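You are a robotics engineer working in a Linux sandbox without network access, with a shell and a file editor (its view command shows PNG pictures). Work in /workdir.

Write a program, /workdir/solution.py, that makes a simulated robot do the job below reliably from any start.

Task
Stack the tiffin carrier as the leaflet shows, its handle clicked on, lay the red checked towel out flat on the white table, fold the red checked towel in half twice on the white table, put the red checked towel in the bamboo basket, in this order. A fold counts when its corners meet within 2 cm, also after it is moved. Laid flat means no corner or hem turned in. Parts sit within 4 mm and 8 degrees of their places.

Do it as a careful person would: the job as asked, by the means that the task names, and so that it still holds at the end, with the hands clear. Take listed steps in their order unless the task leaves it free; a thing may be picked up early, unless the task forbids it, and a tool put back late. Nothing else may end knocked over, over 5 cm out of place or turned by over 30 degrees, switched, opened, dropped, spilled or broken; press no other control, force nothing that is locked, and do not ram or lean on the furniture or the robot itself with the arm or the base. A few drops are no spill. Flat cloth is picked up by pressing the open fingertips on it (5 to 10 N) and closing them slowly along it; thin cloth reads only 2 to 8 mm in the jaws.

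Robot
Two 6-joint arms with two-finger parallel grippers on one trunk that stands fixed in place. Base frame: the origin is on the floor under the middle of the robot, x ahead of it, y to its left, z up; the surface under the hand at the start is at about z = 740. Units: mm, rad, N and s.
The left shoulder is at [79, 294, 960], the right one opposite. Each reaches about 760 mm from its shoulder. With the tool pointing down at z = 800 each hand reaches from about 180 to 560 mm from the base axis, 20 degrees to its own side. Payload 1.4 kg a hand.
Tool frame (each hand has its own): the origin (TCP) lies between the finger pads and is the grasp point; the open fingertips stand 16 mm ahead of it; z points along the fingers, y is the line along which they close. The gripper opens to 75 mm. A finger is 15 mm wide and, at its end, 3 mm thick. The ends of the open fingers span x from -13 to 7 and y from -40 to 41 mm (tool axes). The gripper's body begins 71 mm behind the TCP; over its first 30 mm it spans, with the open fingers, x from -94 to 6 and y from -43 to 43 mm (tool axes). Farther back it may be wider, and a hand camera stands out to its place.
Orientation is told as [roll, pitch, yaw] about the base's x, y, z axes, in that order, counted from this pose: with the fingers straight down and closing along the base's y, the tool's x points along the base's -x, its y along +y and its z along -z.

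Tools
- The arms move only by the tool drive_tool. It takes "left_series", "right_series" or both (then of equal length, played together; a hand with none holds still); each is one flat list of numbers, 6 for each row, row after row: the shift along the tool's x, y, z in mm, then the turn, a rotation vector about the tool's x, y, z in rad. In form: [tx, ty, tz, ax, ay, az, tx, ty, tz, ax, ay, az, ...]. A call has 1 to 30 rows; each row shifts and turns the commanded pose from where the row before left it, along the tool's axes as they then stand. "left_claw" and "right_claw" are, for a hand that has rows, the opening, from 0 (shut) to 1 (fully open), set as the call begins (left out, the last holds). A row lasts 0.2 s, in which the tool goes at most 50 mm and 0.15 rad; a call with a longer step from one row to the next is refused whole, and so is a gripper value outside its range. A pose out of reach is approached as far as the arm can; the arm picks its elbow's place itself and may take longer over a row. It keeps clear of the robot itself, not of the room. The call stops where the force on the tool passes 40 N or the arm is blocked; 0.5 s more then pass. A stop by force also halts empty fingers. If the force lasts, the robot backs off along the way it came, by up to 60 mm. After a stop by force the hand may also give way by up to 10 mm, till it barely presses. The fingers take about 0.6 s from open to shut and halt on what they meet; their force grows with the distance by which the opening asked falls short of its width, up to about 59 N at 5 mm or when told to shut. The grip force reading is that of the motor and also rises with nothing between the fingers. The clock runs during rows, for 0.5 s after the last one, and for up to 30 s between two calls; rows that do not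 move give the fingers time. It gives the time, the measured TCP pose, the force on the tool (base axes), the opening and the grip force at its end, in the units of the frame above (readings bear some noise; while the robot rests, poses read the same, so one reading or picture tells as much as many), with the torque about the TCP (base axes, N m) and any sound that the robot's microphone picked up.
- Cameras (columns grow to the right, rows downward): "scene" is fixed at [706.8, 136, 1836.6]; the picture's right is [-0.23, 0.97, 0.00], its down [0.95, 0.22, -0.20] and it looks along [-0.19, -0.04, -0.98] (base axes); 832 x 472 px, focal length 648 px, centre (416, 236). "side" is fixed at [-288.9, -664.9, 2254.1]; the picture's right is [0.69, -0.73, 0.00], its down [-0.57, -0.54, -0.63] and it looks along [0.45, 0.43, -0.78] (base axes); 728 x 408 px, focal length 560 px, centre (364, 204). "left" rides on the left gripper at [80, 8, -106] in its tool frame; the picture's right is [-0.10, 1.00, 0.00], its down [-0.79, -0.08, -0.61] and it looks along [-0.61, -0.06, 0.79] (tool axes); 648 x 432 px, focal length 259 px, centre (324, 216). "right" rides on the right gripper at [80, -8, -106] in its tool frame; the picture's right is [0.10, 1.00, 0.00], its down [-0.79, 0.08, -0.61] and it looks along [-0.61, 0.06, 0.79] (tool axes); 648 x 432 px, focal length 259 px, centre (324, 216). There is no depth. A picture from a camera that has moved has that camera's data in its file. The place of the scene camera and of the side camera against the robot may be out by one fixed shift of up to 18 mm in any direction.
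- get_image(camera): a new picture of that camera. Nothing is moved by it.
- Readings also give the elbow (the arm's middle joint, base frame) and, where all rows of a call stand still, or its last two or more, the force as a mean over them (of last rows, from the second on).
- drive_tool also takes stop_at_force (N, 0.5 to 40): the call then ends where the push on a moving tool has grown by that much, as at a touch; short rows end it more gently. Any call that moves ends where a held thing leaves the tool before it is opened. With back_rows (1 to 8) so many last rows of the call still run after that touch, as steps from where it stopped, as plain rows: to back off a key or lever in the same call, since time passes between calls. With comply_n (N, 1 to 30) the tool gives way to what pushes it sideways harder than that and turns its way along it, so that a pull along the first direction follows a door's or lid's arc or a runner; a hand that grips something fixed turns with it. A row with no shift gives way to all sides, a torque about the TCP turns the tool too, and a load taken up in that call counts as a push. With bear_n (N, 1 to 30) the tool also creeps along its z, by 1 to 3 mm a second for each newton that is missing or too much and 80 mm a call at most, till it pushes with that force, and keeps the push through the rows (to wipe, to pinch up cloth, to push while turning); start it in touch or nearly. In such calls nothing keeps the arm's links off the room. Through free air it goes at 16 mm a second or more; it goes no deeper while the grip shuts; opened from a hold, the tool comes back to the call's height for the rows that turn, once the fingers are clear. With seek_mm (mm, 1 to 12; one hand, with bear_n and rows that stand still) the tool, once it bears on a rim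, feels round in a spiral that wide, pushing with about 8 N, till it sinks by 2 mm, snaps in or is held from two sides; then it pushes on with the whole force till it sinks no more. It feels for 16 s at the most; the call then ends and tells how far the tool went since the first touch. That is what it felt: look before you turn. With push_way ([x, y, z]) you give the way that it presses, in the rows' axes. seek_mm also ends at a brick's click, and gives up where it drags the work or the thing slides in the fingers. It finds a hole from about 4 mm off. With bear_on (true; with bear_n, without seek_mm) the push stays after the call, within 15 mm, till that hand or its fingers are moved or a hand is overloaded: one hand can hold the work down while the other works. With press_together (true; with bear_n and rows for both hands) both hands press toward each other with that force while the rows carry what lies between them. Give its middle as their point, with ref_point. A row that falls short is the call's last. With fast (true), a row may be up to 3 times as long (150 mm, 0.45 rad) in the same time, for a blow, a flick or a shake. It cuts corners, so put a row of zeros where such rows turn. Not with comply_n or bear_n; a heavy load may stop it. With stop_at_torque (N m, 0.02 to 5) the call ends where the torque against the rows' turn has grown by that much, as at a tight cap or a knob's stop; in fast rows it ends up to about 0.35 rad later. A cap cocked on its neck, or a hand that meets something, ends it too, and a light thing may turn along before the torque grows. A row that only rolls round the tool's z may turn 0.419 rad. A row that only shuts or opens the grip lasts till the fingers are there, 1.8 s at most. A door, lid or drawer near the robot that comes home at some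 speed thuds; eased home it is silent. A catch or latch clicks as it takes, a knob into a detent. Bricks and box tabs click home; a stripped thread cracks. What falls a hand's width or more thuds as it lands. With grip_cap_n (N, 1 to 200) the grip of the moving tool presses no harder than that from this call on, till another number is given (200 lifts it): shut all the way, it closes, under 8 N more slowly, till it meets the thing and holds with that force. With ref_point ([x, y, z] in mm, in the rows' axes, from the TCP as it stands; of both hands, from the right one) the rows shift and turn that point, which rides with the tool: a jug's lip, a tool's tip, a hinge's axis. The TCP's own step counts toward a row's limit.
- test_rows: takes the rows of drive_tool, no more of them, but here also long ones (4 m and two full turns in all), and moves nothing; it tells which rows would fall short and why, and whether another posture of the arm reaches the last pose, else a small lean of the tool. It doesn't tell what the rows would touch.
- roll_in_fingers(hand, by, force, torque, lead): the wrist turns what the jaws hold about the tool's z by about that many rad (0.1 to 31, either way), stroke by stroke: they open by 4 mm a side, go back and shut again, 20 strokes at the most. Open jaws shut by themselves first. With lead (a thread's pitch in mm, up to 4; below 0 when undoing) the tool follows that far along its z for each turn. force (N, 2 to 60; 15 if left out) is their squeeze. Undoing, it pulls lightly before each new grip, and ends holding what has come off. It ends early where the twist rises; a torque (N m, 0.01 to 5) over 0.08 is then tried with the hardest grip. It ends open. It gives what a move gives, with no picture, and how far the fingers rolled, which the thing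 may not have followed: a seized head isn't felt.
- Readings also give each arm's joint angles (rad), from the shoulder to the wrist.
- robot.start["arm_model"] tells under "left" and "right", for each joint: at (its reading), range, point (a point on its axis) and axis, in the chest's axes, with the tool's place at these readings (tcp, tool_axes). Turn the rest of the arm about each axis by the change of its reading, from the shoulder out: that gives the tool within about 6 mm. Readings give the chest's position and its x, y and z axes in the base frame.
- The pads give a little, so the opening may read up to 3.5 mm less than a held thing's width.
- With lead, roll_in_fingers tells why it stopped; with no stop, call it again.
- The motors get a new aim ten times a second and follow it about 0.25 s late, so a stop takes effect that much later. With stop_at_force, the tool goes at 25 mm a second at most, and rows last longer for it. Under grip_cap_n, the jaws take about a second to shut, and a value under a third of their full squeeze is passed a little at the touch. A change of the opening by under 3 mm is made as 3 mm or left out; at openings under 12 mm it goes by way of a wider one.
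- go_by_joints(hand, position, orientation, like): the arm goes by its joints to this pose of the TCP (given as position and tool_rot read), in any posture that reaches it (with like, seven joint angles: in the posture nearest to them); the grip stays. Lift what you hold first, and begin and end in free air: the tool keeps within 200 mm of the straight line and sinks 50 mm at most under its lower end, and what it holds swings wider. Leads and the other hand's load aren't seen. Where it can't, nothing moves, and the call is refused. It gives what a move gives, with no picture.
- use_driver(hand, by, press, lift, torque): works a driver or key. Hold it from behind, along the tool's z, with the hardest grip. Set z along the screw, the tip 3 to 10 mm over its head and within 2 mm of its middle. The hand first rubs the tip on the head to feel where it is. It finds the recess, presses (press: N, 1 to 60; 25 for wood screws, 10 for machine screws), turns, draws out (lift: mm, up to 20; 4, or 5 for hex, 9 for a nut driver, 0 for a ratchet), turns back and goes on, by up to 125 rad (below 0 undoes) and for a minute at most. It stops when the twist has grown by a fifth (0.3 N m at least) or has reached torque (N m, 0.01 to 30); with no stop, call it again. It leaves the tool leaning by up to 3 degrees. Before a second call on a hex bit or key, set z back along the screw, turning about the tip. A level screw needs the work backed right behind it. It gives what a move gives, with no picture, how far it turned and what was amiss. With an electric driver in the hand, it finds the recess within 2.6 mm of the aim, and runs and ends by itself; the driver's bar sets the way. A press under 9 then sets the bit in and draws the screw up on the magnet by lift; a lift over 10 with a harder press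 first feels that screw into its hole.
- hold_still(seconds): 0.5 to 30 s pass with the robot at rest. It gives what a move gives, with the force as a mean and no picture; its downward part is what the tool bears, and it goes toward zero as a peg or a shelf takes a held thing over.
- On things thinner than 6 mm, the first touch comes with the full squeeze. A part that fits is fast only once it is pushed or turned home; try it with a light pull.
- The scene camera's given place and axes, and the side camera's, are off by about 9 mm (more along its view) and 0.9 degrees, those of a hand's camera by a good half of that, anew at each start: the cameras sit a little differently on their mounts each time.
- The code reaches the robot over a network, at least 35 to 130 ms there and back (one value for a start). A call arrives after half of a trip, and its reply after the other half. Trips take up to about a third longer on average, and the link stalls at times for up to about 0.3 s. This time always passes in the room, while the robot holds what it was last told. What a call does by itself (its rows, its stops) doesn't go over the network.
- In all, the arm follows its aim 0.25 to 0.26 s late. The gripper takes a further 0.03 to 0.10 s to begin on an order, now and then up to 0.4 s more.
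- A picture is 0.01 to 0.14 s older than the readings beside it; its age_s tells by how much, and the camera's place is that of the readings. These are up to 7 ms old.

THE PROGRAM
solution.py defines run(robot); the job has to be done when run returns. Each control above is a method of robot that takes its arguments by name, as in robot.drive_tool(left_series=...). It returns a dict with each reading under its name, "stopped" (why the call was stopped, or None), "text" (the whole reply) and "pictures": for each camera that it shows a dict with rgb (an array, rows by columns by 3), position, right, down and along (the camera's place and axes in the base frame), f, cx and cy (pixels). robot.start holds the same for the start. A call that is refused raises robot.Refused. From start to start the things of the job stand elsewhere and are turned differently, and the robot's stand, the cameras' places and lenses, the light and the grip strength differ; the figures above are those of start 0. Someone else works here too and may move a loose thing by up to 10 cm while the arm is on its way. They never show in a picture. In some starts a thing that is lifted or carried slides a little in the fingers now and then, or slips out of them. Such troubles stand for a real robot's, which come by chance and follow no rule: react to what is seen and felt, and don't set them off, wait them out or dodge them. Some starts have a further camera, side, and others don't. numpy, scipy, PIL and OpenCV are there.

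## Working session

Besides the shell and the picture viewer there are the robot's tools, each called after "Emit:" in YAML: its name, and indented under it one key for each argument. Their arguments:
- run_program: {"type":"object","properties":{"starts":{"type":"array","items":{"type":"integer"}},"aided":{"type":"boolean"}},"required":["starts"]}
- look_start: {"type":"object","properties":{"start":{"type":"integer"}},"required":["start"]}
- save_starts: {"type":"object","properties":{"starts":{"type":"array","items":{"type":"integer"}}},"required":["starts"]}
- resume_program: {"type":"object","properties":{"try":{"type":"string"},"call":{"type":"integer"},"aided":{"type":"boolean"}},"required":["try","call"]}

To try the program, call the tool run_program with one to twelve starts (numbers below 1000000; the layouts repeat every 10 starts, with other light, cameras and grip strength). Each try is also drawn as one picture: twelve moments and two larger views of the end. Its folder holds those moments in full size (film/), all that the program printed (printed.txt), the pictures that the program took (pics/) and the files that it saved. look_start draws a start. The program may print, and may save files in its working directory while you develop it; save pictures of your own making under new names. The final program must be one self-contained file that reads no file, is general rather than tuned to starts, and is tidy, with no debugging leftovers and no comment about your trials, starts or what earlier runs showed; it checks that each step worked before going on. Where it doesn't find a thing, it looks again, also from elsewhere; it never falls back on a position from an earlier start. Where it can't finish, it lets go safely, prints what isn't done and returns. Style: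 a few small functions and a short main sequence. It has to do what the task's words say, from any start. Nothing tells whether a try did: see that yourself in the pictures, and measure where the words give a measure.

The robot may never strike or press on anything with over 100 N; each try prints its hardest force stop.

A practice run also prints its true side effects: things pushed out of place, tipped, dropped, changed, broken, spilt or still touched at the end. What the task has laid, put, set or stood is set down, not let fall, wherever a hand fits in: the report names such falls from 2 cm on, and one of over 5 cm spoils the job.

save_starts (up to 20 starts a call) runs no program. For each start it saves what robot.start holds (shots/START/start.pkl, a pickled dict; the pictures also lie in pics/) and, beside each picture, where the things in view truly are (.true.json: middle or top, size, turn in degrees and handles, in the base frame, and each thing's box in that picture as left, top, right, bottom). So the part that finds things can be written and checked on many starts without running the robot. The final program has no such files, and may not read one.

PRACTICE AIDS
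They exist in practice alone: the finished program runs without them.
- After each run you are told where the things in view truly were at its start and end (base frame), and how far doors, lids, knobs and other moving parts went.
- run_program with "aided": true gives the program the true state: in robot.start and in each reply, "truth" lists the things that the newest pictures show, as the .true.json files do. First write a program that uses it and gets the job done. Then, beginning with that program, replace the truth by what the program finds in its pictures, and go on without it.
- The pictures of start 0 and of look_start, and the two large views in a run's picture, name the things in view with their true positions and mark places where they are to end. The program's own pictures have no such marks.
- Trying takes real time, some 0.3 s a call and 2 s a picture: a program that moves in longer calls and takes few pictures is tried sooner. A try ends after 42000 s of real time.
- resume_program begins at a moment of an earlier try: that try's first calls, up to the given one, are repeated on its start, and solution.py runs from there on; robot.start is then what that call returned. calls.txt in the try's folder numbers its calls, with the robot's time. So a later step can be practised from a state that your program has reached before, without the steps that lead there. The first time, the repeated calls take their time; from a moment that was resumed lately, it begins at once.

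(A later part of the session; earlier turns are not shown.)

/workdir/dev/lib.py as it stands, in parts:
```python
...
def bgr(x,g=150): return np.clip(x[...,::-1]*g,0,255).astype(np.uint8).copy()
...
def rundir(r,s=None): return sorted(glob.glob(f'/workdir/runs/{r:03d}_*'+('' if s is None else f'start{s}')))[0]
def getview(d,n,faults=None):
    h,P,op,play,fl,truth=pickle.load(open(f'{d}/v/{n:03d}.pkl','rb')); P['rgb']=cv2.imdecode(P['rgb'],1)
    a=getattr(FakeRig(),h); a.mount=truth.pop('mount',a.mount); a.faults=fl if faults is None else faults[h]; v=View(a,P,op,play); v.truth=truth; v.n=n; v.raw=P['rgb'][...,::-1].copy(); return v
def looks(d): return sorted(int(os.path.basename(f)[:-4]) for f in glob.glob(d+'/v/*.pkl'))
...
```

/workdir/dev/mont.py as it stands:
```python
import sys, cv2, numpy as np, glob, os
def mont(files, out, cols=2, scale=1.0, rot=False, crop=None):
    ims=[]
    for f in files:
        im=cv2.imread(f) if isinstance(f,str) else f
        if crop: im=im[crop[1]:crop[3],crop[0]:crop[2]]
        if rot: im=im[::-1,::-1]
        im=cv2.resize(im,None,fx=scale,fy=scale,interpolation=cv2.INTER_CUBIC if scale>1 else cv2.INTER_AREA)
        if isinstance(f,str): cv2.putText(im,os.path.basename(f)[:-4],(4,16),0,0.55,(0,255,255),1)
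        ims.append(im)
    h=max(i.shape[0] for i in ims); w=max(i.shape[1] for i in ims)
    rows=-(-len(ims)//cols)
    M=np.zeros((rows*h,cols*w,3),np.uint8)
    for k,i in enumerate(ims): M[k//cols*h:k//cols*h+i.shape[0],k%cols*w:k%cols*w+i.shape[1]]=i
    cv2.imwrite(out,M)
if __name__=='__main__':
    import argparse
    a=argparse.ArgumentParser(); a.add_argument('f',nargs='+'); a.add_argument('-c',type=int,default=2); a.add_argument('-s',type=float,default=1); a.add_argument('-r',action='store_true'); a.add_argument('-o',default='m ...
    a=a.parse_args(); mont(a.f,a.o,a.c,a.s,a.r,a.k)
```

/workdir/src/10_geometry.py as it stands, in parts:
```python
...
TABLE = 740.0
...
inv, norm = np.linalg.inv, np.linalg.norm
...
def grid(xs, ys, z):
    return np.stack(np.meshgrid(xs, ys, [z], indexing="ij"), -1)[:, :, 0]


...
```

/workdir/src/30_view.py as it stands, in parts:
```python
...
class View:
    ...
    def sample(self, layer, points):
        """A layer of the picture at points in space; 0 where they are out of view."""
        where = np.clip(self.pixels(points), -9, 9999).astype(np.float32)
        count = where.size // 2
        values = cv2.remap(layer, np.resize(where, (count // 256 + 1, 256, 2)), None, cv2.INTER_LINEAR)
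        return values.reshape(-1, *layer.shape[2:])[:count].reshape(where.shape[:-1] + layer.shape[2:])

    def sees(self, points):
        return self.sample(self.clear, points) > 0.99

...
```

```bash
cd /workdir && cat src/60*
```

```text
# ---------------------------------------------------------------- what stands where

class Scene:
    """What is known of the things on the table."""

    def __init__(self, rig):
        self.rig = rig
        self.sightings, self.fingertips = [], []
        self.loose = [Tier(name, FRAME_FLOOR + level * TIER_PITCH) for level, name in enumerate(TIERS)]
        self.loose += [Lid("lid", FRAME_FLOOR + 3 * TIER_PITCH), Handle("handle", ROD_HEIGHT + 8.5)]
        self.mounted, self.frame, self.edge = [], None, None

    @property
    def stacked(self):
        return min(len(self.mounted), len(TIERS))

    def obstacles(self, without=None):
        points = [apply(part.pose, part.body) for part in self.loose + self.mounted if part is not without and part.pose is not None]
        points.append(apply(self.frame, [(x, 0, z) for x in (-ROD_OFFSET, ROD_OFFSET) for z in np.linspace(0, ROD_HEIGHT, 13)]))
        return np.vstack(points)

    def rims(self, view):
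        """The rims of the loose tiers in a view, as the calibration takes them."""
        view.tiers = find_tiers(view)
        return [((part.name, self.round), TABLE + RIM_HEIGHT, view.tiers[part.name]) for part in self.loose if part.name in view.tiers]

    @property
    def round(self):
        return len(self.fingertips)

    def free_places(self, part):
        places = apply(self.edge, grid(np.arange(100, 221, 30), np.arange(-60, 141, 40), 0).reshape(-1, 3))[:, :2]
        room = norm(places[:, None] - self.obstacles(part)[:, :2], axis=-1).min(1)
        order = (norm(places - [420, 80], axis=1) - 2 * np.minimum(room, 170)).argsort()
        return places[order][room[order] > 80][:3]


# Postures to look from: x, y, lean, spin and roll.
LOOKOUTS = {"right": ((400, -190, 0, 0, 0), (400, -110, 0, 1.0, -0.3), (430, -90, 0, -1.2, 0.3),
                      (300, -130, 0, 0.5, 0.3), (480, -120, 0.35, 0.2, 0)),
            "left": ((360, 300, 0, 0, 0), (420, 330, 0, -1.2, 0.3), (400, 120, 0, -0.6, 0), (500, 130, 0.4, 0, 0),
                     (410, 160, 0, 1.7, -0.35), (300, 130, 0, 0.4, -0.3), (420, 140, 0, 0.4, 0.2))}


def look_around(arm):
    views = []
    for x, y, lean, spin, roll in LOOKOUTS[arm.name]:
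        arm.run(arm.sweep(arm.pose, arm.easy((x, y, TABLE + 225 + 35 * arm.side), spin, roll, lean)), claw=75)
        views.append(arm.look())
    return views


def survey(scene):
    """Look over the table from several postures, calibrate both arms by it and find the carrier's parts."""
    left, right = scene.rig.arms
    park(left)
    rise(right, 180)
    from_right = look_around(right)
    park(right)
    from_left = look_around(left)
    scene.fingertips += [(views[-1], fingertip_pixels(views)) for views in (from_right, from_left)]
    views = from_right + from_left
    for _ in range(2):
        sightings = [(view, scene.rims(view)) for view in views]
        calibrate(scene.rig.arms, scene.sightings + sightings, scene.fingertips[:2])
    scene.sightings += sightings
    for part in scene.loose:
        part.pose = part.find(views)
    scene.frame, _ = find_frame(from_left, scene.stacked, scene.loose)
    scene.edge = find_table_edge(views)
    for part in scene.mounted:
        part.pose = raised(scene.frame, part.seat)
    if scene.mounted and scene.loose and scene.loose[0].pose is not None:
        scene.loose.insert(0, scene.mounted.pop())      # the top part is to be checked again
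    note('survey', scene.frame, *[part.pose for part in scene.loose])


def park(arm):
    rise(arm, 240)
    arm.run(arm.sweep(arm.pose, arm.easy((280, 400 * arm.side, TABLE + 260))))


# ---------------------------------------------------------------- taking and setting down parts

Plan = collections.namedtuple("Plan", "arm start grip goal")


def plan_move(scene, arm, part, grips, goals, approach):
    """The best way to take a part and bring it to one of the goals, or None.

    `approach` gives the tool's poses from its arrival near a goal to the goal itself.
    """
    def comfort(poses):
        leeway = min(map(arm.leeway, poses))
        gap = min(arm.clearance(pose, obstacles) for pose in poses) if leeway > 0.04 else 0
        return min(leeway, 0.25) + min(gap, 18) / 60 + min(arm.leeway(poses[-1]), 0.6) / 10 if gap > 7 else -np.inf

    obstacles, options = scene.obstacles(part), []
    for grip in grips:
        starts = [(comfort(from_above(start, grip.pose)), start) for start in part.stances()]
        ends = [(comfort(approach(goal, grip.pose)), goal) for goal in goals]
        starts, ends = (sorted(found, key=lambda item: -item[0])[:2] for found in (starts, ends))
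        options += [(min(a, b) + max(a, b) / 10 - grip.cost, start, grip, goal)
                    for (a, start), (b, goal) in itertools.product(starts, ends) if min(a, b) > 0]
    for _, start, grip, goal in sorted(options, key=lambda option: -option[0])[:8]:
        if in_frame(scene, start) or route(arm, from_above(start, grip.pose)[0], approach(goal, grip.pose)[0],
                                           obstacles, apply(inv(grip.pose), part.body)):
            return Plan(arm, start, grip, goal)
    return None


def from_above(pose, hold):
    return [raised(pose, 60) @ hold, pose @ hold]


def in_frame(scene, pose):
    return norm((pose - scene.frame)[:2, 3]) < 25


def check_hold(arm):
    """Look how the part sits in the hand. Gives the view, with the part blanked out."""
    part, view = arm.held, arm.look()
    pose = part.in_hand(view, view.tool @ inv(arm.hold)) if arm.opening > 0.8 else None
    if pose is None:
        raise Trouble(f"the {part.name} is not in the hand as it should be")
    arm.hold = inv(pose) @ view.tool
    note('held', arm.hold)
    view.blank(apply(pose, part.body))
    return view


def take(scene, part, plan):
    arm, start, grip, _ = plan
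    note('take', part.name, arm.name, grip.pose, start, plan.goal)
    travel(arm, raised(start, 60) @ grip.pose, scene.obstacles(), claw=grip.width + 20, within=3)
    view = arm.look()
    seen = part.confirm([view], start, 0 if isinstance(part, Handle) else 4)
    note('seen', seen)
    if seen is None or norm((seen - start)[:3, 3]) > 14:
        raise Trouble(f"the {part.name} is not where it was")
    scene.sightings.append((view, scene.rims(view)))
    part.pose = start = seen
    arm.move(raised(start, 22) @ grip.pose, pace=15, within=2.5)
    arm.move(start @ grip.pose, pace=10, within=1.5)
    arm.grip(0)
    arm.held, arm.hold = part, grip.pose @ step_pose(step_between(start @ grip.pose, arm.pose) * [1, 0, 1, 0, 1, 0])
    if not max(0.8, grip.width - 5) < arm.opening < grip.width + 4:
        raise Trouble(f"the fingers did not close on the {part.name} properly")
    arm.move(raised(start, 60) @ grip.pose, pace=15, within=4)
    check_hold(arm)


def release(arm, way_out=30 * UP):
    arm.grip(min(arm.opening + 10, 75))
    arm.held = None
    arm.move(shift(way_out) @ arm.pose, pace=12, within=3)


def set_down(arm, pose, way_out=30 * UP):
    arm.move(raised(pose, 8) @ arm.hold, pace=15, within=2)
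    arm.move(raised(pose, -6) @ arm.hold, pace=4)
    release(arm, way_out)


def find_again(scene, arm, part, pose):
    """Look at a part that has just been set down."""
    rise(arm, 110)
    views = []
    for spin in np.array([0.9, 0, -0.9]) * np.sign(arm.angles[5]):
        arm.run(arm.sweep(arm.pose, arm.easy(np.r_[pose[:2, 3], TABLE + 130], spin, least=0.1)))
        views.append(arm.look())
    part.pose = part.find(views)
    note('found again', part.pose)
    if part.pose is None:
        raise Trouble(f"the {part.name} is not where it was set down")


def bring_closer(scene, part):
    """Move a part, with either hand, to where the left hand can take it in comfort."""
    left = scene.rig.left
    centred = shift(-part.pose[:2, 3], -TABLE) @ part.pose
    yaw = bearing(-part.pose[:2, 2] if part.pose[2, 2] < 0.7 else part.pose[:2, 0])
    goals = [standing(place, bearing(place - left.base[:2]) - yaw + extra) @ centred @ inv(part.pose) @ stance
             for place in scene.free_places(part) for extra in (-1, 0, 1) for stance in part.stances()]
    for arm in scene.rig.arms:
        plan = plan_move(scene, arm, part, part.grips(), goals, from_above)
        if plan:
            if arm is not left:
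                park(left)
            take(scene, part, plan)
            travel(arm, raised(plan.goal, 60) @ arm.hold, scene.obstacles(part))
            set_down(arm, plan.goal)
            find_again(scene, arm, part, plan.goal)
            if arm is not left:
                park(arm)
            return
    raise Trouble(f"the {part.name} is out of reach")


def stand_up(scene, handle):
    """Tip the lying handle onto its sockets; it rocks the last few degrees by itself."""
    arm = scene.rig.left
    tipped = shift(0, -7, 0) @ turn("x", 0.05) @ shift(0, 7, SOCKET_REACH)
    goals = [standing(place, yaw) @ tipped for place in scene.free_places(handle) for yaw in np.arange(24) * np.pi / 12]
    plan = plan_move(scene, arm, handle, handle.socket_grips(), goals, from_above)
    if not plan:
        return bring_closer(scene, handle)
    take(scene, handle, plan)
    travel(arm, raised(plan.goal, 60) @ arm.hold, scene.obstacles(handle))
    check_hold(arm)
    set_down(arm, plan.goal, 28 * plan.goal[:3, 1] + 10 * UP)
    return find_again(scene, arm, handle, plan.goal)


# ---------------------------------------------------------------- building up the carrier

# Offsets to try when a part's first guide catches on its rod: along the line of the rods, across it, and turned.
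NUDGES = ((0, 0, 0), (-2.5, 0, 0), (-1.5, 2, 0.02), (-1.5, -2, -0.02), (2, 0, 0), (0, 3, 0), (0, -3, 0), (-2, 3, 0.05), (-2, -3, -0.05))


def over_frame(arm, seat, hold, part):
    """The tool's poses beside the frame, where the camera sees it, above the rods, and on the way down."""
    over = raised(seat, ROD_HEIGHT + 16 - part.seat - part.body[:, 2].min()) @ hold
    aside = (seat - over)[:2, 3] if isinstance(part, Tier) else over[:2, 1] * np.sign(over[0, 1] - over[1, 1])
    beside = shift(115 * unit(aside), 0) @ over
    return [arm.eased(beside), arm.eased(over), raised(over, -10 - 30 * isinstance(part, Tier)), raised(seat, 25) @ hold, seat @ hold]


def check_frame(scene, view):
    """Make sure that the frame has not been moved."""
    if scene.mounted:
        top = scene.mounted[-1]
        seen = top.confirm([view], top.pose)
        note('frame', top.pose, seen)
        there = seen is not None and norm((seen - top.pose)[:3, 3]) < 5
    else:
        _, score = best_pose(lambda poses: frame_score([view], poses, 0), scene.frame, (4, 4, 0, 0, 0, 0), count=7)
        _, best = find_frame([view], 0, scene.loose)
        note('frame', score, best)
        there = score > 0.7 * best
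    if not there:
        raise Trouble("the frame is not where it was")


def thread(arm, part, seat):
    """Lower a part until both of its guides are on the rods. Gives the seat as it proved to be."""
    entry, caught = ROD_HEIGHT - part.guides[0, 2] - part.seat, 0
    for x, y, yaw in NUDGES:
        aim = seat @ shift(x * caught, y, 0) @ turn("z", yaw * caught)
        check_hold(arm)
        arm.move(arm.eased(raised(aim, entry + 6) @ arm.hold), pace=20, within=0.7)
        arm.move(raised(aim, entry - 18) @ arm.hold, pace=4)
        check_hold(arm)
        depths = TABLE + ROD_HEIGHT - apply(arm.pose @ inv(arm.hold), part.guides)[:, 2]
        note('depths', depths)
        if depths.min() > 5:
            return aim
        caught = caught or np.sign(depths[1] - depths[0])
        arm.move(raised(arm.pose, 24), pace=8)
    raise Trouble(f"the {part.name} does not go onto the rods")


def lower_onto_seat(arm, part, seat):
    for x, y in ((0, 0), (0, 0), (2, 0), (-2, 0), (0, 2), (0, -2)):
        aim = seat @ shift(x, y, 0)
        arm.move(raised(aim, 14) @ arm.hold, pace=10, within=2)
        arm.move(raised(aim, 5) @ arm.hold, pace=4, within=1)
        arm.move(raised(aim, -6) @ arm.hold, pace=4)
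        if isinstance(part, Tier):
            check_hold(arm)
        heights = (apply(inv(seat) @ arm.pose @ inv(arm.hold), part.body) - part.body)[:, 2]
        note('seat', inv(seat) @ arm.pose @ inv(arm.hold))
        if heights.mean() < 2.2 and heights.max() < 5:
            return


def click_on(arm, seat):
    for force in (6, 14, 22, 30):
        arm.press(force)
        if "snap" in arm.rig.heard or (arm.pose @ inv(arm.hold) - seat)[2, 3] < -5:
            break
    arm.press(1)
    if "snap" not in arm.rig.heard:
        raise Trouble("the handle has not clicked on")


def plan_mount(scene, part):
    arm = scene.rig.left
    seats = [raised(scene.frame, part.seat) @ turn("z", yaw) for yaw in part.yaws]
    return plan_move(scene, arm, part, part.grips(), seats, lambda seat, hold: over_frame(arm, seat, hold, part))


def put_on(scene, part):
    arm = scene.rig.left
    for _ in range(3):
        if isinstance(part, Handle) and not part.upright:
            stand_up(scene, part)
    plan = plan_mount(scene, part)
    if not plan:
        bring_closer(scene, part)
        plan = plan_mount(scene, part)
    if not plan:
        raise Trouble(f"there is no way to put the {part.name} on")
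    take(scene, part, plan)
    seat = plan.goal
    if not in_frame(scene, plan.start):
        travel(arm, over_frame(arm, seat, arm.hold, part)[0], scene.obstacles(part))
        check_frame(scene, check_hold(arm))
        arm.move(over_frame(arm, seat, arm.hold, part)[1], pace=25, within=3)
    if not isinstance(part, Lid):
        seat = thread(arm, part, seat)
    if isinstance(part, Handle):
        click_on(arm, seat)
    else:
        lower_onto_seat(arm, part, seat)
    release(arm)
    part.pose = seat


def is_seated(scene, part):
    """Look at the carrier from three sides: is the part in its place, and where is the frame now?"""
    arm, views = scene.rig.left, []
    seat = raised(scene.frame, part.seat)
    away = bearing(seat[:3, 3] - arm.base)
    across = np.clip(wrapped(bearing(seat[:2, 1]) - away, np.pi), -0.9, 0.9)
    rise(arm, 240)
    for spin in across + np.array([0.9, 0, -0.9]) * np.sign(arm.angles[5] - across):
        point = apply(standing(seat[:2, 3], away + spin), [-15, 0, 250])
        arm.run(arm.sweep(arm.pose, arm.easy(point, spin)), claw=75)
        views.append(arm.look())
    part.pose = part.fit(views, seat, seat, np.array([6, 6, 6, 0.1, 0.1, 0.1]))
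    if part.pose is None:
        raise Trouble(f"the {part.name} is not in sight")
    count = scene.stacked + isinstance(part, Tier)
    if isinstance(part, Tier):
        scene.frame, _ = frame_near(views, count, standing(part.pose[:2, 3], bearing(seat[:2, 0])), 0.35)
    else:
        scene.frame, _ = frame_near(views, count, scene.frame, 0.1)
    error = inv(raised(scene.frame, part.seat)) @ part.pose
    note('inspect', scene.frame, error)
    if isinstance(part, Handle):
        return "snap" in scene.rig.heard and norm(error[:3, 3]) < 7
    return norm(error[:2, 3]) < 3.5 and abs(apply(error, part.body) - part.body)[:, 2].max() < 3.5


def stack_carrier(scene):
    """Put the parts on in their order, each one again if it does not sit well."""
    while scene.loose:
        part = scene.loose[0]
        for _ in range(4):
            if (part.pose is None or in_frame(scene, part.pose)) and is_seated(scene, part):
                break
            put_on(scene, part)
        else:
            raise Trouble(f"the {part.name} does not sit in its place")
        scene.mounted.append(scene.loose.pop(0))
```

```bash
cd /workdir && cat src/50* ; cat dev/lib.py dev/lg.sh dev/show.py dev/ed.py
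```

```text
# ---------------------------------------------------------------- finding the frame and the table's edge

ROD_OFFSET, ROD_HEIGHT, ROD_RADIUS = 64.0, 182.0, 3.0
FRAME_FLOOR, TIER_PITCH, LUG_HEIGHT, SOCKET_REACH = 4.0, 46.0, 42.0, 22.5


def strokes(*lines, spacing=2.0):
    """Points and tangents along straight lines."""
    points = [np.linspace(a, b, 2 + int(norm(np.subtract(b, a)) / spacing))[1:-1] for a, b in lines]
    tangents = [np.tile(unit(np.subtract(b, a)), (len(p), 1)) for (a, b), p in zip(lines, points)]
    return np.stack([np.vstack(points), np.vstack(tangents)])


def hoop(radius, height, count=48):
    return np.stack([circle(count) * radius + height * UP, np.cross(UP, circle(count))])


def both_ends(outline):
    return np.hstack([outline, outline * [-1, -1, 1]])


LUGS = both_ends(strokes(*[((x, y, LUG_HEIGHT), (73, y, LUG_HEIGHT)) for x, y in ((53, -11), (58, -4.5), (58, 4.5), (53, 11))]))
TABS = both_ends(strokes(((54, -14, 3), (73, -14, 3)), ((54, 14, 3), (73, 14, 3)), ((73, -14, 3), (73, 14, 3)), spacing=4))


def outline_score(view, poses, outline):
    """How well an outline lies on the picture's edges, for one pose or a stack of them."""
    points, tangents = (part @ poses[..., :3, :3].swapaxes(-1, -2) for part in outline)
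    return view.edge_strength(points + poses[..., None, :3, 3], tangents).mean(-1)


def tube_score(view, poses, axis, radius):
    """The same for the two flanks of round bars along the given strokes."""
    points, tangents = (part @ poses[..., :3, :3].swapaxes(-1, -2) for part in axis)
    points = points + poses[..., None, :3, 3]
    flank = radius * unit(np.cross(tangents, points - view.eye))
    one, other = view.edge_strength(points + flank, tangents), view.edge_strength(points - flank, tangents)
    return ((one + other) / 4 + np.sqrt(one * other) / 2).mean(-1)


def best_pose(score, pose, spans, rounds=4, count=5):
    """Search ever finer grids of steps round a pose; spans are half widths for the six parts of a step."""
    for _ in range(rounds):
        steps = np.array(list(itertools.product(*[np.linspace(-s, s, count) if s else [0] for s in spans])))
        poses = pose @ np.array([step_pose(step) for step in steps[norm(steps, axis=1).argsort()]])
        scores = score(poses)
        pose, spans = poses[scores.argmax()], np.multiply(spans, 2.2 / count)
    return pose, scores.max()


def stack_top(count):
    """The height of the top rim over the frame's foot, with so many tiers in it."""
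    return FRAME_FLOOR + (count - 1) * TIER_PITCH + RIM_HEIGHT


def frame_score(views, poses, count):
    """How well the rods, and the base or the top tier's lugs, fit the views."""
    rods = both_ends(strokes(((ROD_OFFSET, 0, 10 + count * TIER_PITCH), (ROD_OFFSET, 0, ROD_HEIGHT)), spacing=6 - count))
    lugs = LUGS + [[(stack_top(count) - RIM_HEIGHT) * UP], [0 * UP]]
    base = lugs if count else np.hstack([hoop(54, 4), hoop(50.5, 5), TABS])
    scores = np.mean([(tube_score(view, poses, rods, ROD_RADIUS), outline_score(view, poses, base)) for view in views], 0)
    return np.sqrt(scores[0] * scores[1])


def frame_near(views, count, guess, span, reach=3.0):
    """The frame's pose, its x through the rods, close to a guess but turned by up to `span`; and how well it fits."""
    def score(poses):
        return frame_score(views, poses, count) * np.exp(-((poses - guess)[..., :2, 3] ** 2).sum(-1) / 40)

    offsets = np.arange(-reach, reach + 1, 1.5)
    poses = guess @ np.array([standing((x, y), yaw, 0) for x in offsets for y in offsets for yaw in np.arange(-span, span, 0.02)])
    return best_pose(score, poses[score(poses).argmax()], (2, 2, 0, 0, 0, 0.03))


def find_frame(views, count, others):
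    """Search the table for the frame with so many tiers in it, away from the other parts."""
    places = grid(np.arange(220, 620, 2.5), np.arange(0, 560, 2.5), TABLE)
    ring = hoop(54, stack_top(count), 24) if count else hoop(52.5, 4, 24)
    votes = sum(view.edge_strength(places[:, :, None] + ring[0], ring[1]).mean(-1) for view in views)
    for part in others:
        if part.pose is not None and part.pose[2, 3] < TABLE + 3:
            votes *= norm(places - part.pose[:3, 3], axis=-1) > 90
    found = []
    for _ in range(12):
        _, _, _, (column, row) = cv2.minMaxLoc(votes)
        cv2.circle(votes, (column, row), 6, 0, -1)
        found.append(frame_near(views, count, standing(places[row, column]), np.pi / 2, 0))
    return frame_near(views, count, max(found, key=lambda item: item[1])[0], 0.12)


def find_table_edge(views):
    """A pose on the table's near edge, its x pointing onto the table."""
    edge = strokes(((0, -450, 0), (0, 450, 0)), spacing=10)
    poses = np.array([standing((x, 0), yaw) for x in np.arange(150, 420, 2.0) for yaw in np.arange(-0.08, 0.081, 0.008)])
    return poses[sum(outline_score(view, poses, edge) for view in views).argmax()]


# ---------------------------------------------------------------- the carrier's loose parts

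Grip = collections.namedtuple("Grip", "pose width cost")       # the tool's pose in the part's axes


class Part:
    """A loose part of the carrier. Its pose is None while it is not known.

    `seat` is its height over the frame's foot when it is mounted, `guides` are the points that go onto the rods,
    `yaws` are the turns under which it looks the same, and `body` are points on its outside.
    """

    yaws = (0, np.pi)

    def __init__(self, name, seat):
        self.name, self.seat, self.pose = name, seat, None

    def fit(self, views, guess, pivot, spreads, first=None):
        """The pose that its outline shows, about `spreads` from the guess in the pivot's axes; None if it is not there."""
        def moved(step):
            return pivot @ step_pose(step * spreads) @ inv(pivot) @ guess

        def misfits(step):
            errors = [softened(self.misfit(view, pixels, moved(step))[:, None], slack / 4) for view, pixels in traces]
            return np.concatenate([step] + [7 * error / np.sqrt(len(error)) for error in errors])

        step, pose = np.zeros(6), guess if first is None else first
        for slack in (6.0, 3.0):
            traces = [(view, self.trace(view, pose, slack)) for view in views]
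            traces = [(view, pixels) for view, pixels in traces if len(pixels) >= 30]
            if not traces:
                return None
            step = least_squares(misfits, step, ftol=1e-4, max_nfev=30).x
            pose = moved(step)
        errors = np.concatenate([self.misfit(view, pixels, pose) for view, pixels in traces])
        return pose if np.percentile(abs(errors), 60) < 2.5 else None

    def confirm(self, views, pose, height_doubt=0.0):
        """Its exact pose, if it stands near the given one."""
        return self.fit(views, pose, shift(pose[:3, 3]), np.array([10, 10, height_doubt, 0, 0, 0.2]))

    def stances(self):
        return [self.pose @ turn("z", yaw) for yaw in self.yaws]

    def rests(self, place, yaw):
        """The poses in which it can rest on the table at a place."""
        return [standing(place, yaw)]


class Tier(Part):
    """A bowl with two forked lugs along its x. It is held by its wall."""

    weight = 3.5
    slide = np.array([8, 0.7, 8, 0.02, 0.3, 0.06])      # how it may shift and turn between the fingers
    guides = np.array([[ROD_OFFSET, 0, LUG_HEIGHT - 2], [-ROD_OFFSET, 0, LUG_HEIGHT - 2]])
    body = np.vstack([circle(16) * 52, circle(6) * 25, circle(16) * 56 + 52 * UP, guides * [1.12, 1, 1]])

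    def trace(self, view, pose, slack):
        return trace_rim(view, pose @ shift(0, 0, RIM_HEIGHT), slack)

    def misfit(self, view, pixels, pose):
        return rim_misfit(view, pixels, apply(pose, RIM_HEIGHT * UP), pose[:3, 2])

    @staticmethod
    def turned_to_lugs(views, pose, span, trust=0.0):
        if pose is None:
            return None
        yaws = np.arange(-span, span, 0.004)
        poses = np.array([pose @ turn("z", yaw) for yaw in yaws])
        scores = gaussian_filter1d(sum(outline_score(view, poses, LUGS) for view in views), 2)
        return poses[(scores * (1 + trust * np.exp(-(yaws / 0.06) ** 2))).argmax()]

    def find(self, views):
        rims = [(view, view.tiers or find_tiers(view)) for view in views]
        seen = [(view, rim_centre(view, tiers[self.name], TABLE + RIM_HEIGHT)) for view, tiers in rims if self.name in tiers]
        if not seen:
            return None
        views, centres = zip(*largest_group(seen, 4))
        return self.turned_to_lugs(views, standing(np.median(centres, 0)), np.pi / 2)

    def in_hand(self, view, guess):
        rim, radii = inv(view.tool) @ guess @ shift(0, 0, RIM_HEIGHT), np.array([RIM_RADIUS + RIM_BEAD])
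        starts = [view.tool @ turn("y", pitch) for pitch in (0, -0.3, 0.3)]
        tool, _ = max((best_pose(lambda tools: rim_edge(view, tools @ rim, radii, 36).mean((-1, -2)), start, (6, 0, 8, 0, 0.16, 0.08), 3)
                       for start in starts), key=lambda found: found[1])
        pose = self.fit([view], guess, view.tool, self.slide, tool @ inv(view.tool) @ guess)
        return self.turned_to_lugs([view], pose, 0.35, trust=0.5)

    def grips(self):
        return [Grip(turn("z", side * slant) @ shift(11 * lean - 9, 51.8 * side, RIM_HEIGHT - 13) @ turn("y", -lean) @ DOWN @ shift(-TIP),
                     3, 0.2 * abs(lean - 0.15) + 0.1 * slant)
                for side in (1, -1) for slant in (0.17, 0.26, 0.45, 0.7) for lean in (0, 0.08, 0.15, 0.22, 0.3, 0.45, 0.6)]


def largest_group(found, spread):
    """Of (item, place) pairs, those that most others agree with."""
    places = np.array([place for _, place in found])
    near = norm(places[:, None] - places, axis=-1) < spread
    return list(itertools.compress(found, near[near.sum(1).argmax()]))


class ColouredPart(Part):
    """A part that is found by a convex patch of colour, which the points `patch` span."""

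    def misfit(self, view, pixels, pose):
        hull = view.pixels(apply(pose, self.patch))
        hull = hull[cv2.convexHull(hull.astype(np.float32), returnPoints=False).ravel()]
        normals = unit(np.roll(hull, -1, 0) - hull) @ [[0, -1], [1, 0]]
        return (pixels @ normals.T - (hull * normals).sum(1)).max(1) + 0.45

    def trace(self, view, pose, slack):
        pixels = np.vstack(view.blobs(self.colour) + [np.zeros((0, 2))])
        return pixels[abs(self.misfit(view, pixels, pose)) < slack ** 2 * 90 / norm(view.eye - pose[:3, 3])]

    def in_hand(self, view, guess):
        return guess if len(self.trace(view, guess, 6.0)) >= 30 else None

    def candidates(self, view):
        """Poses on the table at which a patch of this colour has the right shape."""
        for pixels in view.blobs(self.colour):
            places = view.on_level(pixels, TABLE + 12)[:, :2]
            centre, size, angle = cv2.minAreaRect(places.astype(np.float32))
            if 65 < max(size) < 125 and 230 < centre[0] < 760 and abs(centre[1] - 100) < 400:
                for guess in self.rests(centre, np.radians(angle + 90 * (size[0] > size[1])))[:2]:
                    pose = self.confirm([view], guess)
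                    if pose is not None and np.percentile(abs(self.misfit(view, pixels, pose)), 80) < 2.5:
                        yield pose
                        break

    def find(self, views):
        seen = [((view, pose), pose[:2, 3]) for view in views for pose in self.candidates(view)]
        if not seen:
            return None
        views, poses = zip(*[item for item, _ in largest_group(seen, 20)])
        return self.confirm(views, poses[-1])


class Lid(ColouredPart):
    """A green disc that is held by its knob."""

    weight = 0.8
    yaws = np.arange(24) * np.pi / 12
    colour = (-7, 14, -7)
    patch = circle(60) * 53.1 + 7.8 * UP
    body = np.vstack([circle(16) * 54, circle(6) * 25, 27 * UP])

    def in_hand(self, view, guess):
        pose = self.fit([view], guess, view.tool, np.array([1.5, 0.5, 1.5, 0.02, 0.1, 0.01]))
        return super().in_hand(view, guess) if pose is None else pose

    def grips(self):
        return [Grip(shift(0, 0, 22) @ turn("y", -lean) @ DOWN @ shift(-1, 0, 3 * lean - 10), 16, 0.25 * abs(lean - 0.2))
                for lean in np.arange(0.1, 0.91, 0.1)]


class Handle(ColouredPart):
    """A wooden bar along x, with a socket at each end that opens along -z."""

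    weight = 0.6
    colour = (20, 0, -24)
    patch = np.array(list(itertools.product((-1, 1), repeat=3)))[:, None] * [[40.4, 8.2, 4.8], [40.4, 6.2, 6.8]]
    patch = patch.reshape(-1, 3)
    guides = np.array([[ROD_OFFSET, 0, -SOCKET_REACH], [-ROD_OFFSET, 0, -SOCKET_REACH]])
    body = np.vstack([patch[::2], guides, guides * [1.12, 1, 0], [[0, 0, 7]]])
    sockets = both_ends(strokes(((ROD_OFFSET, 0, -6), (ROD_OFFSET, 0, -SOCKET_REACH))))
    on_side = turn("x", -np.pi / 2) @ turn("z", np.pi / 2)     # axes of a lying handle: x along the sockets, z up

    @property
    def upright(self):
        return self.pose[2, 2] > 0.7

    def rests(self, place, yaw):
        lying = [standing(place, yaw + half, TABLE + 9) @ inv(self.on_side) for half in self.yaws]
        return [lying[0], standing(place, yaw + np.pi / 2, TABLE + SOCKET_REACH), lying[1]]

    def stances(self):
        return super().stances() if self.upright else [self.pose]

    def find(self, views):
        """It may lie on either side or stand on its sockets."""
        bar = super().find(views)
        if bar is None:
            return None
        views = sorted((view for view in views if view.sees(apply(bar, self.patch)).mean() > 0.4),
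                       key=lambda view: norm(view.eye - bar[:3, 3]))[:6]
        guesses = self.rests(bar[:2, 3], bearing(bar[:2, 0]) + np.pi / 2)
        poses = [pose for pose in (self.confirm(views, guess) for guess in guesses) if pose is not None]
        note('handle stances', *[self.socket_score(views, pose) for pose in poses])
        return max(poses, key=lambda pose: self.socket_score(views, pose), default=None)

    def socket_score(self, views, pose):
        return best_pose(lambda poses: sum(tube_score(view, poses, self.sockets, 7.2) for view in views), pose, (1.5, 0, 0, 0, 0, 0), 1)[1]

    def grips(self):
        """From above, across the wood."""
        axes, width = (np.eye(4), 18) if self.upright else (self.on_side @ shift(0, 0, 5) @ turn("z", np.pi / 2), 14)
        return [Grip(axes @ turn("z", yaw) @ turn("y", -lean) @ DOWN @ shift(2, 0, -6), width, 0.4 * lean)
                for yaw in self.yaws[:2 - self.upright] for lean in (0, 0.1, 0.2, 0.35, 0.5, 0.65)]

    def socket_grips(self):
        """On a socket of the lying handle, at a slant that allows it to be tipped upright."""
        return [Grip(self.on_side @ shift(17.5, end, -4.5) @ turn("y", -0.83) @ DOWN @ shift(-TIP), 15, 0) for end in (ROD_OFFSET, -ROD_OFFSET)]


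import glob,pickle,sys,time,json,os
os.environ['OPENBLAS_NUM_THREADS']='1'
for _f in sorted(glob.glob('/workdir/src/*.py')): exec(compile(open(_f).read(),_f,'exec'))
from mont import mont
np.set_printoptions(precision=2,suppress=True,linewidth=170)
def bgr(x,g=150): return np.clip(x[...,::-1]*g,0,255).astype(np.uint8).copy()
def note(*a): pass
class FakeRig:
    def __init__(s):
        s.readings=pickle.load(open('/workdir/shots/0/start.pkl','rb')); s.left,s.right=s.arms=Arm(s,'left'),Arm(s,'right')
def rundir(r,s=None): return sorted(glob.glob(f'/workdir/runs/{r:03d}_*'+('' if s is None else f'start{s}')))[0]
def getview(d,n,faults=None):
    h,P,op,play,fl,truth=pickle.load(open(f'{d}/v/{n:03d}.pkl','rb')); P['rgb']=cv2.imdecode(P['rgb'],1)
    a=getattr(FakeRig(),h); a.mount=truth.pop('mount',a.mount); a.faults=fl if faults is None else faults[h]; v=View(a,P,op,play); v.truth=truth; v.n=n; v.raw=P['rgb'][...,::-1].copy(); return v
def looks(d): return sorted(int(os.path.basename(f)[:-4]) for f in glob.glob(d+'/v/*.pkl'))
def lab(im,t): cv2.putText(im,str(t),(4,18),0,.6,(0,255,255),2); return im
def dots(im,v,X,col=(0,255,255),k=1):
    for p in v.pixels(X).reshape(-1,2): cv2.circle(im,tuple(np.clip(np.round((p+.5)*k-.5),-99,9999).astype(int)),1,col,-1)
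import re
def PP(t):
    x,y,z,a,b,c=map(float,re.findall(r'-?\d+\.\d+',t)[:6]); return shift(x,y,z)@turn('z',np.radians(a))@turn('y',np.radians(b))@turn('x',np.radians(c))
def rigid(A,B):
    a,b=A.mean(0),B.mean(0); H=(A-a).T@(B-b); th=np.arctan2(H[0,1]-H[1,0],H[0,0]+H[1,1]); return shift(b,0)@turn('z',th)@shift(-a,0)
def surveyed(r,s):
    """calibrated survey views, gauge (mine->truth), truth"""
    d=rundir(r,s); f=f'/workdir/my/cal_{r}_{s}.pkl'; N=looks(d)[:11]
    if not os.path.exists(f):
        V=[getview(d,n) for n in N]; rig=FakeRig()
        for v in V: v.arm=getattr(rig,v.arm.name)
        tips=[(W[0],fingertip_pixels(W)) for W in (V[:5],V[5:])]
        for _ in range(2):
            S=[(v,find_tiers(v)) for v in V]; calibrate(rig.arms,S,tips)
        C=np.array([np.median([rim_centre(v,t[k],TABLE+RIM_HEIGHT) for v,t in S if k in t],0)[:2] for k in TIERS])
        pickle.dump(({a.name:a.faults for a in rig.arms},rigid(C,np.array([V[-1].truth[k]['centre'][:2] for k in TIERS]))),open(f,'wb'))
    F,G=pickle.load(open(f,'rb')); V=[getview(d,n,F) for n in N]
    return V,G,V[-1].truth
SETS=[(7,0),(8,1),(8,2),(8,3),(7,4),(8,5),(8,6),(8,7),(8,8),(8,9)]
def gauge_of(d):
    L=open(d+'/log.txt').read().split('\n'); lk=None
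    for l in L:
        if l.startswith('   look'): lk=int(l.split()[1])
        if l.startswith('survey'): break
    sv=[PP(t) for t in re.findall('<.*?>',l)][:4]; v=getview(d,lk)
    return rigid(np.array([p[:2,3] for p in sv]),np.array([v.truth[k]['centre'][:2] for k in ('tiffin frame',)+TIERS]))
def held_views(r,s):
    d=rundir(r,s); G=gauge_of(d); out=[]; k=-1; name=''; prev=None
    for l in open(d+'/log.txt'):
        if l.startswith('nominal'): k+=1; name=TIERS[k]; prev=PP(l)@DOWN
        if l.startswith('take'): name=l[5:].split(' left')[0].split(' right')[0]; prev=PP(l)@DOWN
        if l.startswith('   look'): n=int(l.split()[1])
        if l.startswith('held'):
            g=PP(l)@DOWN; v=getview(d,n); v.arm.held=Tier('a',0) if 'tier' in name else Lid('l',0); v.arm.hold=g
            v.torques=v.arm.weight_torques(v.angles+v.arm.faults[:6]); v.place(v.arm.faults); out.append((name,v,prev,g,G)); prev=g
    return out
#!/bin/bash
# lg.sh run start from-regex to-regex [grep -E keep]   (output capped)
sed -n "/$3/,/$4/p" /workdir/runs/$(printf %03d $1)_*start$2/log.txt | grep -v "!! [0-9]* {'stops so far" | grep -E "${5:-.}" | sed 's/  */ /g; s/TRUE tiffin /T /; s/TRUE red checked/T/; s/TRUE /T /; s/ | / /g; s/ p-\?0.0 r-\?0.0//g; s/ 740.0//g; s/ left$//; s/ push_way=.*//' | cut -c1-${W:-150} | head -c ${CAP:-5000}
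# show.py run start n1 n2 ... [cN] [sF]
from lib import *
d=rundir(int(sys.argv[1]),sys.argv[2]); A=sys.argv[3:]
c=[int(a[1:]) for a in A if a[0]=='c'] or [3]; s=[float(a[1:]) for a in A if a[0]=='s'] or [.7]
N=[]
for a in A:
    if a[0].isdigit(): N+=[n for n in looks(d) if int(a.split('-')[0])<=n<=int(a.split('-')[-1])]
mont([lab(getview(d,n).raw[:350].copy(),n) for n in N],'/workdir/my/a.png',c[0],s[0])
def sub(p,*pairs):
    p='/workdir/'+p; s=open(p).read()
    for a,b in zip(pairs[::2],pairs[1::2]):
        assert s.count(a)==1,(p,a,s.count(a)); s=s.replace(a,b)
    open(p,'w').write(s)
def cut(p,a,b,new):
    p='/workdir/'+p; s=open(p).read(); i=s.index(a); j=s.index(b,i+1) if b else len(s); open(p,'w').write(s[:i]+new+s[j:])
```

View /workdir/start0/pics/000_scene.png

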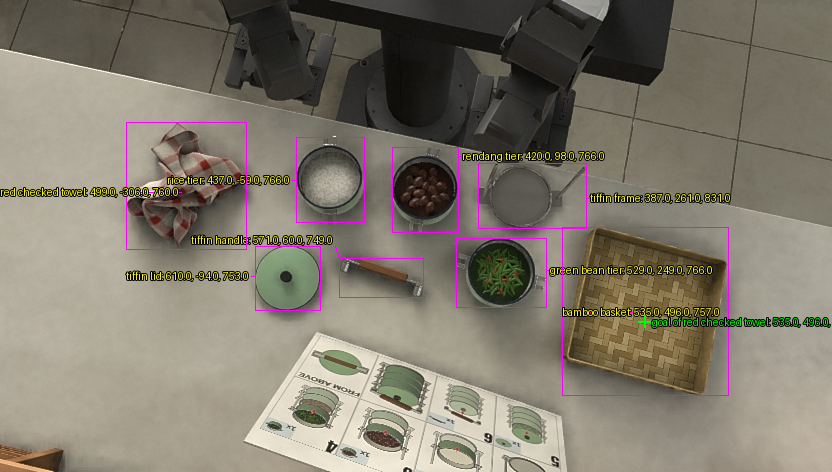

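```bash
cd /workdir && cat dev/mont.py | head -30; ls shots/1 shots/1/pics runs/011_start20 runs/011_start20/film; python3 dev/mont.py $(for s in 1 2 3 4 5 6 7 8 9 10 11 12; do ls shots/$s/pics/*scene.png; done) -c 3 -s 0.55 -o my/a.png
```

```text
import sys, cv2, numpy as np, glob, os
def mont(files, out, cols=2, scale=1.0, rot=False, crop=None):
    ims=[]
    for f in files:
        im=cv2.imread(f) if isinstance(f,str) else f
        if crop: im=im[crop[1]:crop[3],crop[0]:crop[2]]
        if rot: im=im[::-1,::-1]
        im=cv2.resize(im,None,fx=scale,fy=scale,interpolation=cv2.INTER_CUBIC if scale>1 else cv2.INTER_AREA)
        if isinstance(f,str): cv2.putText(im,os.path.basename(f)[:-4],(4,16),0,0.55,(0,255,255),1)
        ims.append(im)
    h=max(i.shape[0] for i in ims); w=max(i.shape[1] for i in ims)
    rows=-(-len(ims)//cols)
    M=np.zeros((rows*h,cols*w,3),np.uint8)
    for k,i in enumerate(ims): M[k//cols*h:k//cols*h+i.shape[0],k%cols*w:k%cols*w+i.shape[1]]=i
    cv2.imwrite(out,M)
if __name__=='__main__':
    import argparse
    a=argparse.ArgumentParser(); a.add_argument('f',nargs='+'); a.add_argument('-c',type=int,default=2); a.add_argument('-s',type=float,default=1); a.add_argument('-r',action='store_true'); a.add_argument('-o',default='my/a.png'); a.add_argument('-k',type=int,nargs=4)
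    a=a.parse_args(); mont(a.f,a.o,a.c,a.s,a.r,a.k)
runs/011_start20:
calls.txt
film
film.png
log.txt
pics
printed.txt
solution.py
state.pkl
v

runs/011_start20/film:
00_0s.png
01_19s.png
02_55s.png
03_73s.png
04_95s.png
05_114s.png
06_144s.png
07_169s.png
08_214s.png
09_253s.png
10_320s.png
11_362s.png

shots/1:
pics
start.pkl

shots/1/pics:
000_left.json
000_left.png
000_left.true.json
000_right.json
000_right.png
000_right.true.json
000_scene.json
000_scene.png
000_scene.true.json
000_side.json
000_side.png
000_side.true.json
```

View /workdir/my/a.png

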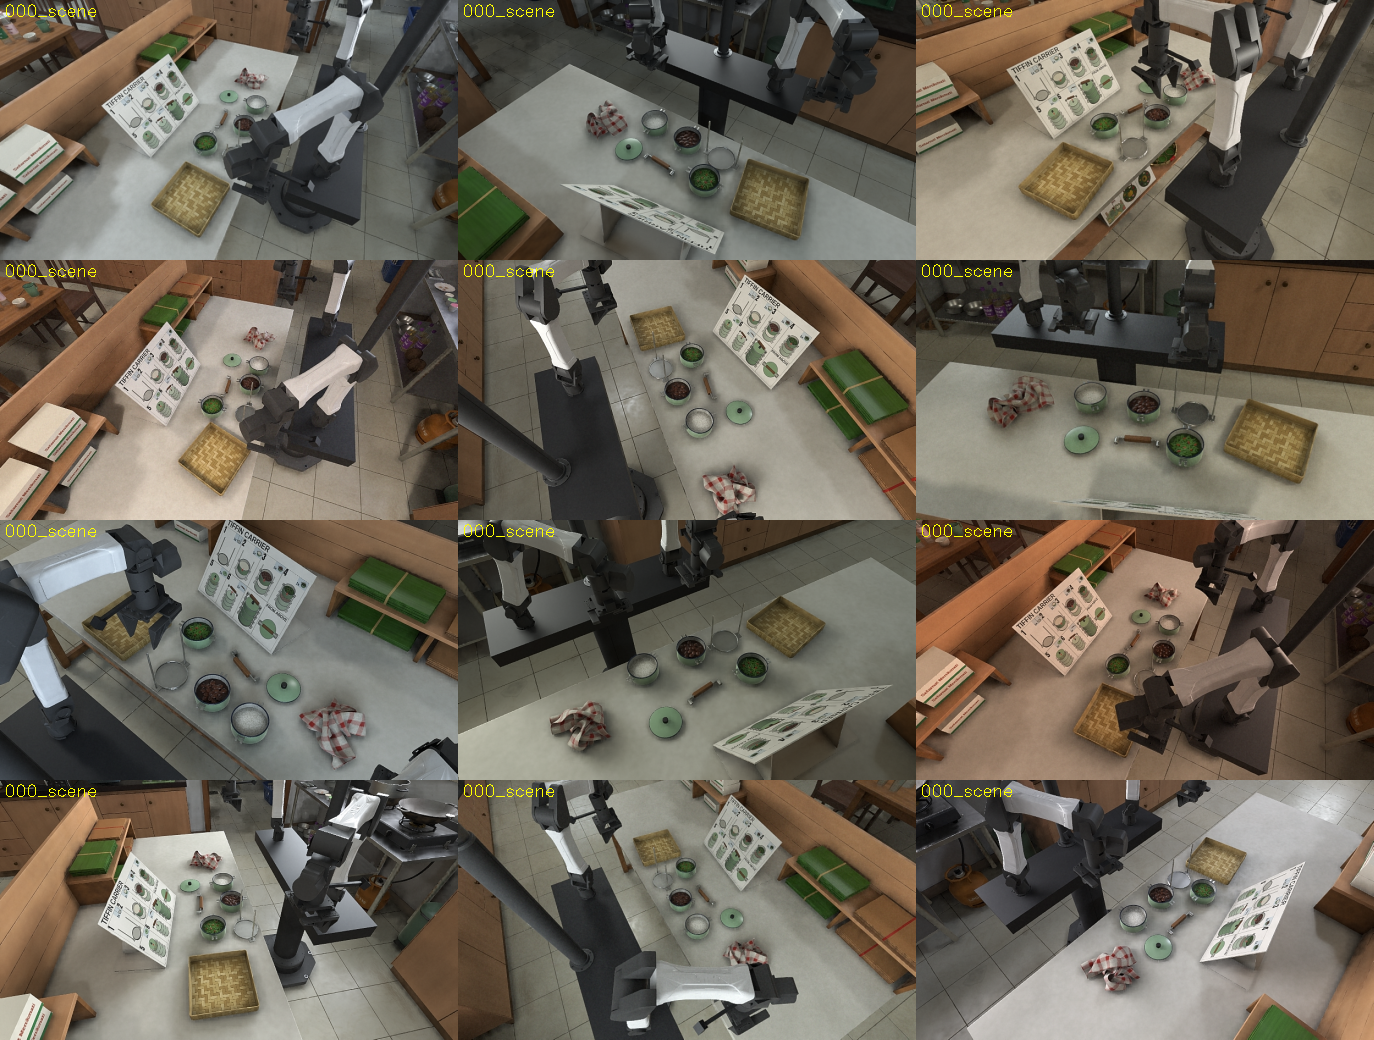

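```bash
cd /workdir/dev && sed -n 1,12p t22.py; cat > t30.py <<'E'
from lib import *
ims=[]
for s in (20,21,22,24,27,29):
    d=rundir(11,s); N=looks(d)[:5]
    v=getview(d,N[0]); t=v.truth['red checked towel']
    if s==20: print(t)
    c=np.array(t['centre']) if 'centre' in t else np.mean(t['own_corners'],0)
    P=grid(c[0]-np.arange(-170,170,1.),c[1]-np.arange(-170,170,1.),TABLE+2)
    V=[getview(d,n) for n in N]; v=max(V,key=lambda v:v.sees(P[50:-50,50:-50]).mean()-norm(v.eye-c)/3000)
    col=v.sample(v.rgb,P); red=np.log((col[...,0]+.03)/(col[...,1]+.03))
    ims+=[bgr(col,170),cv2.applyColorMap(np.clip(red*500+30,0,255).astype(np.uint8),cv2.COLORMAP_TURBO)]
mont(ims,'/workdir/my/a.png',4,1)
E
python3 t30.py
```

```text
from lib import *
RS=[(10,s) for s in (10,11,12,14,17)]+[(11,s) for s in (20,21,22,13,24,25,16,27,28,29)]
def gauge3(d):
    for l in open(d+'/log.txt'):
        if l.startswith('   look'): lk=int(l.split()[1])
        if l.startswith('survey'): break
    sv=[PP(t) for t in re.findall('<.*?>',l)][1:4]; v=getview(d,lk)
    return rigid(np.array([p[:2,3] for p in sv]),np.array([v.truth[k]['centre'][:2] for k in TIERS]))
def err(G,p,T):
    q=G@p; return np.r_[q[:2,3]-T['tiffin frame']['centre'][:2],np.degrees(wrapped(bearing(q[:2,0])-np.radians(T['tiffin frame']['yaw']),np.pi))].round(1)
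if __name__=='__main__':
  E=[]
{'name': 'red checked towel', 'centre': [499.0, -306.0, 760.0], 'corners': [[603.0, -285.0, 746.0], [463.0, -205.0, 755.0], [386.0, -354.0, 741.0], [524.0, -396.0, 741.0]], 'top_z': 803.0, 'own_corners': [[603.0, -285.0, 746.0], [523.0, -346.0, 741.0], [386.0, -354.0, 741.0], [516.0, -252.0, 784.0]], 'lies_open': 0.2}
```

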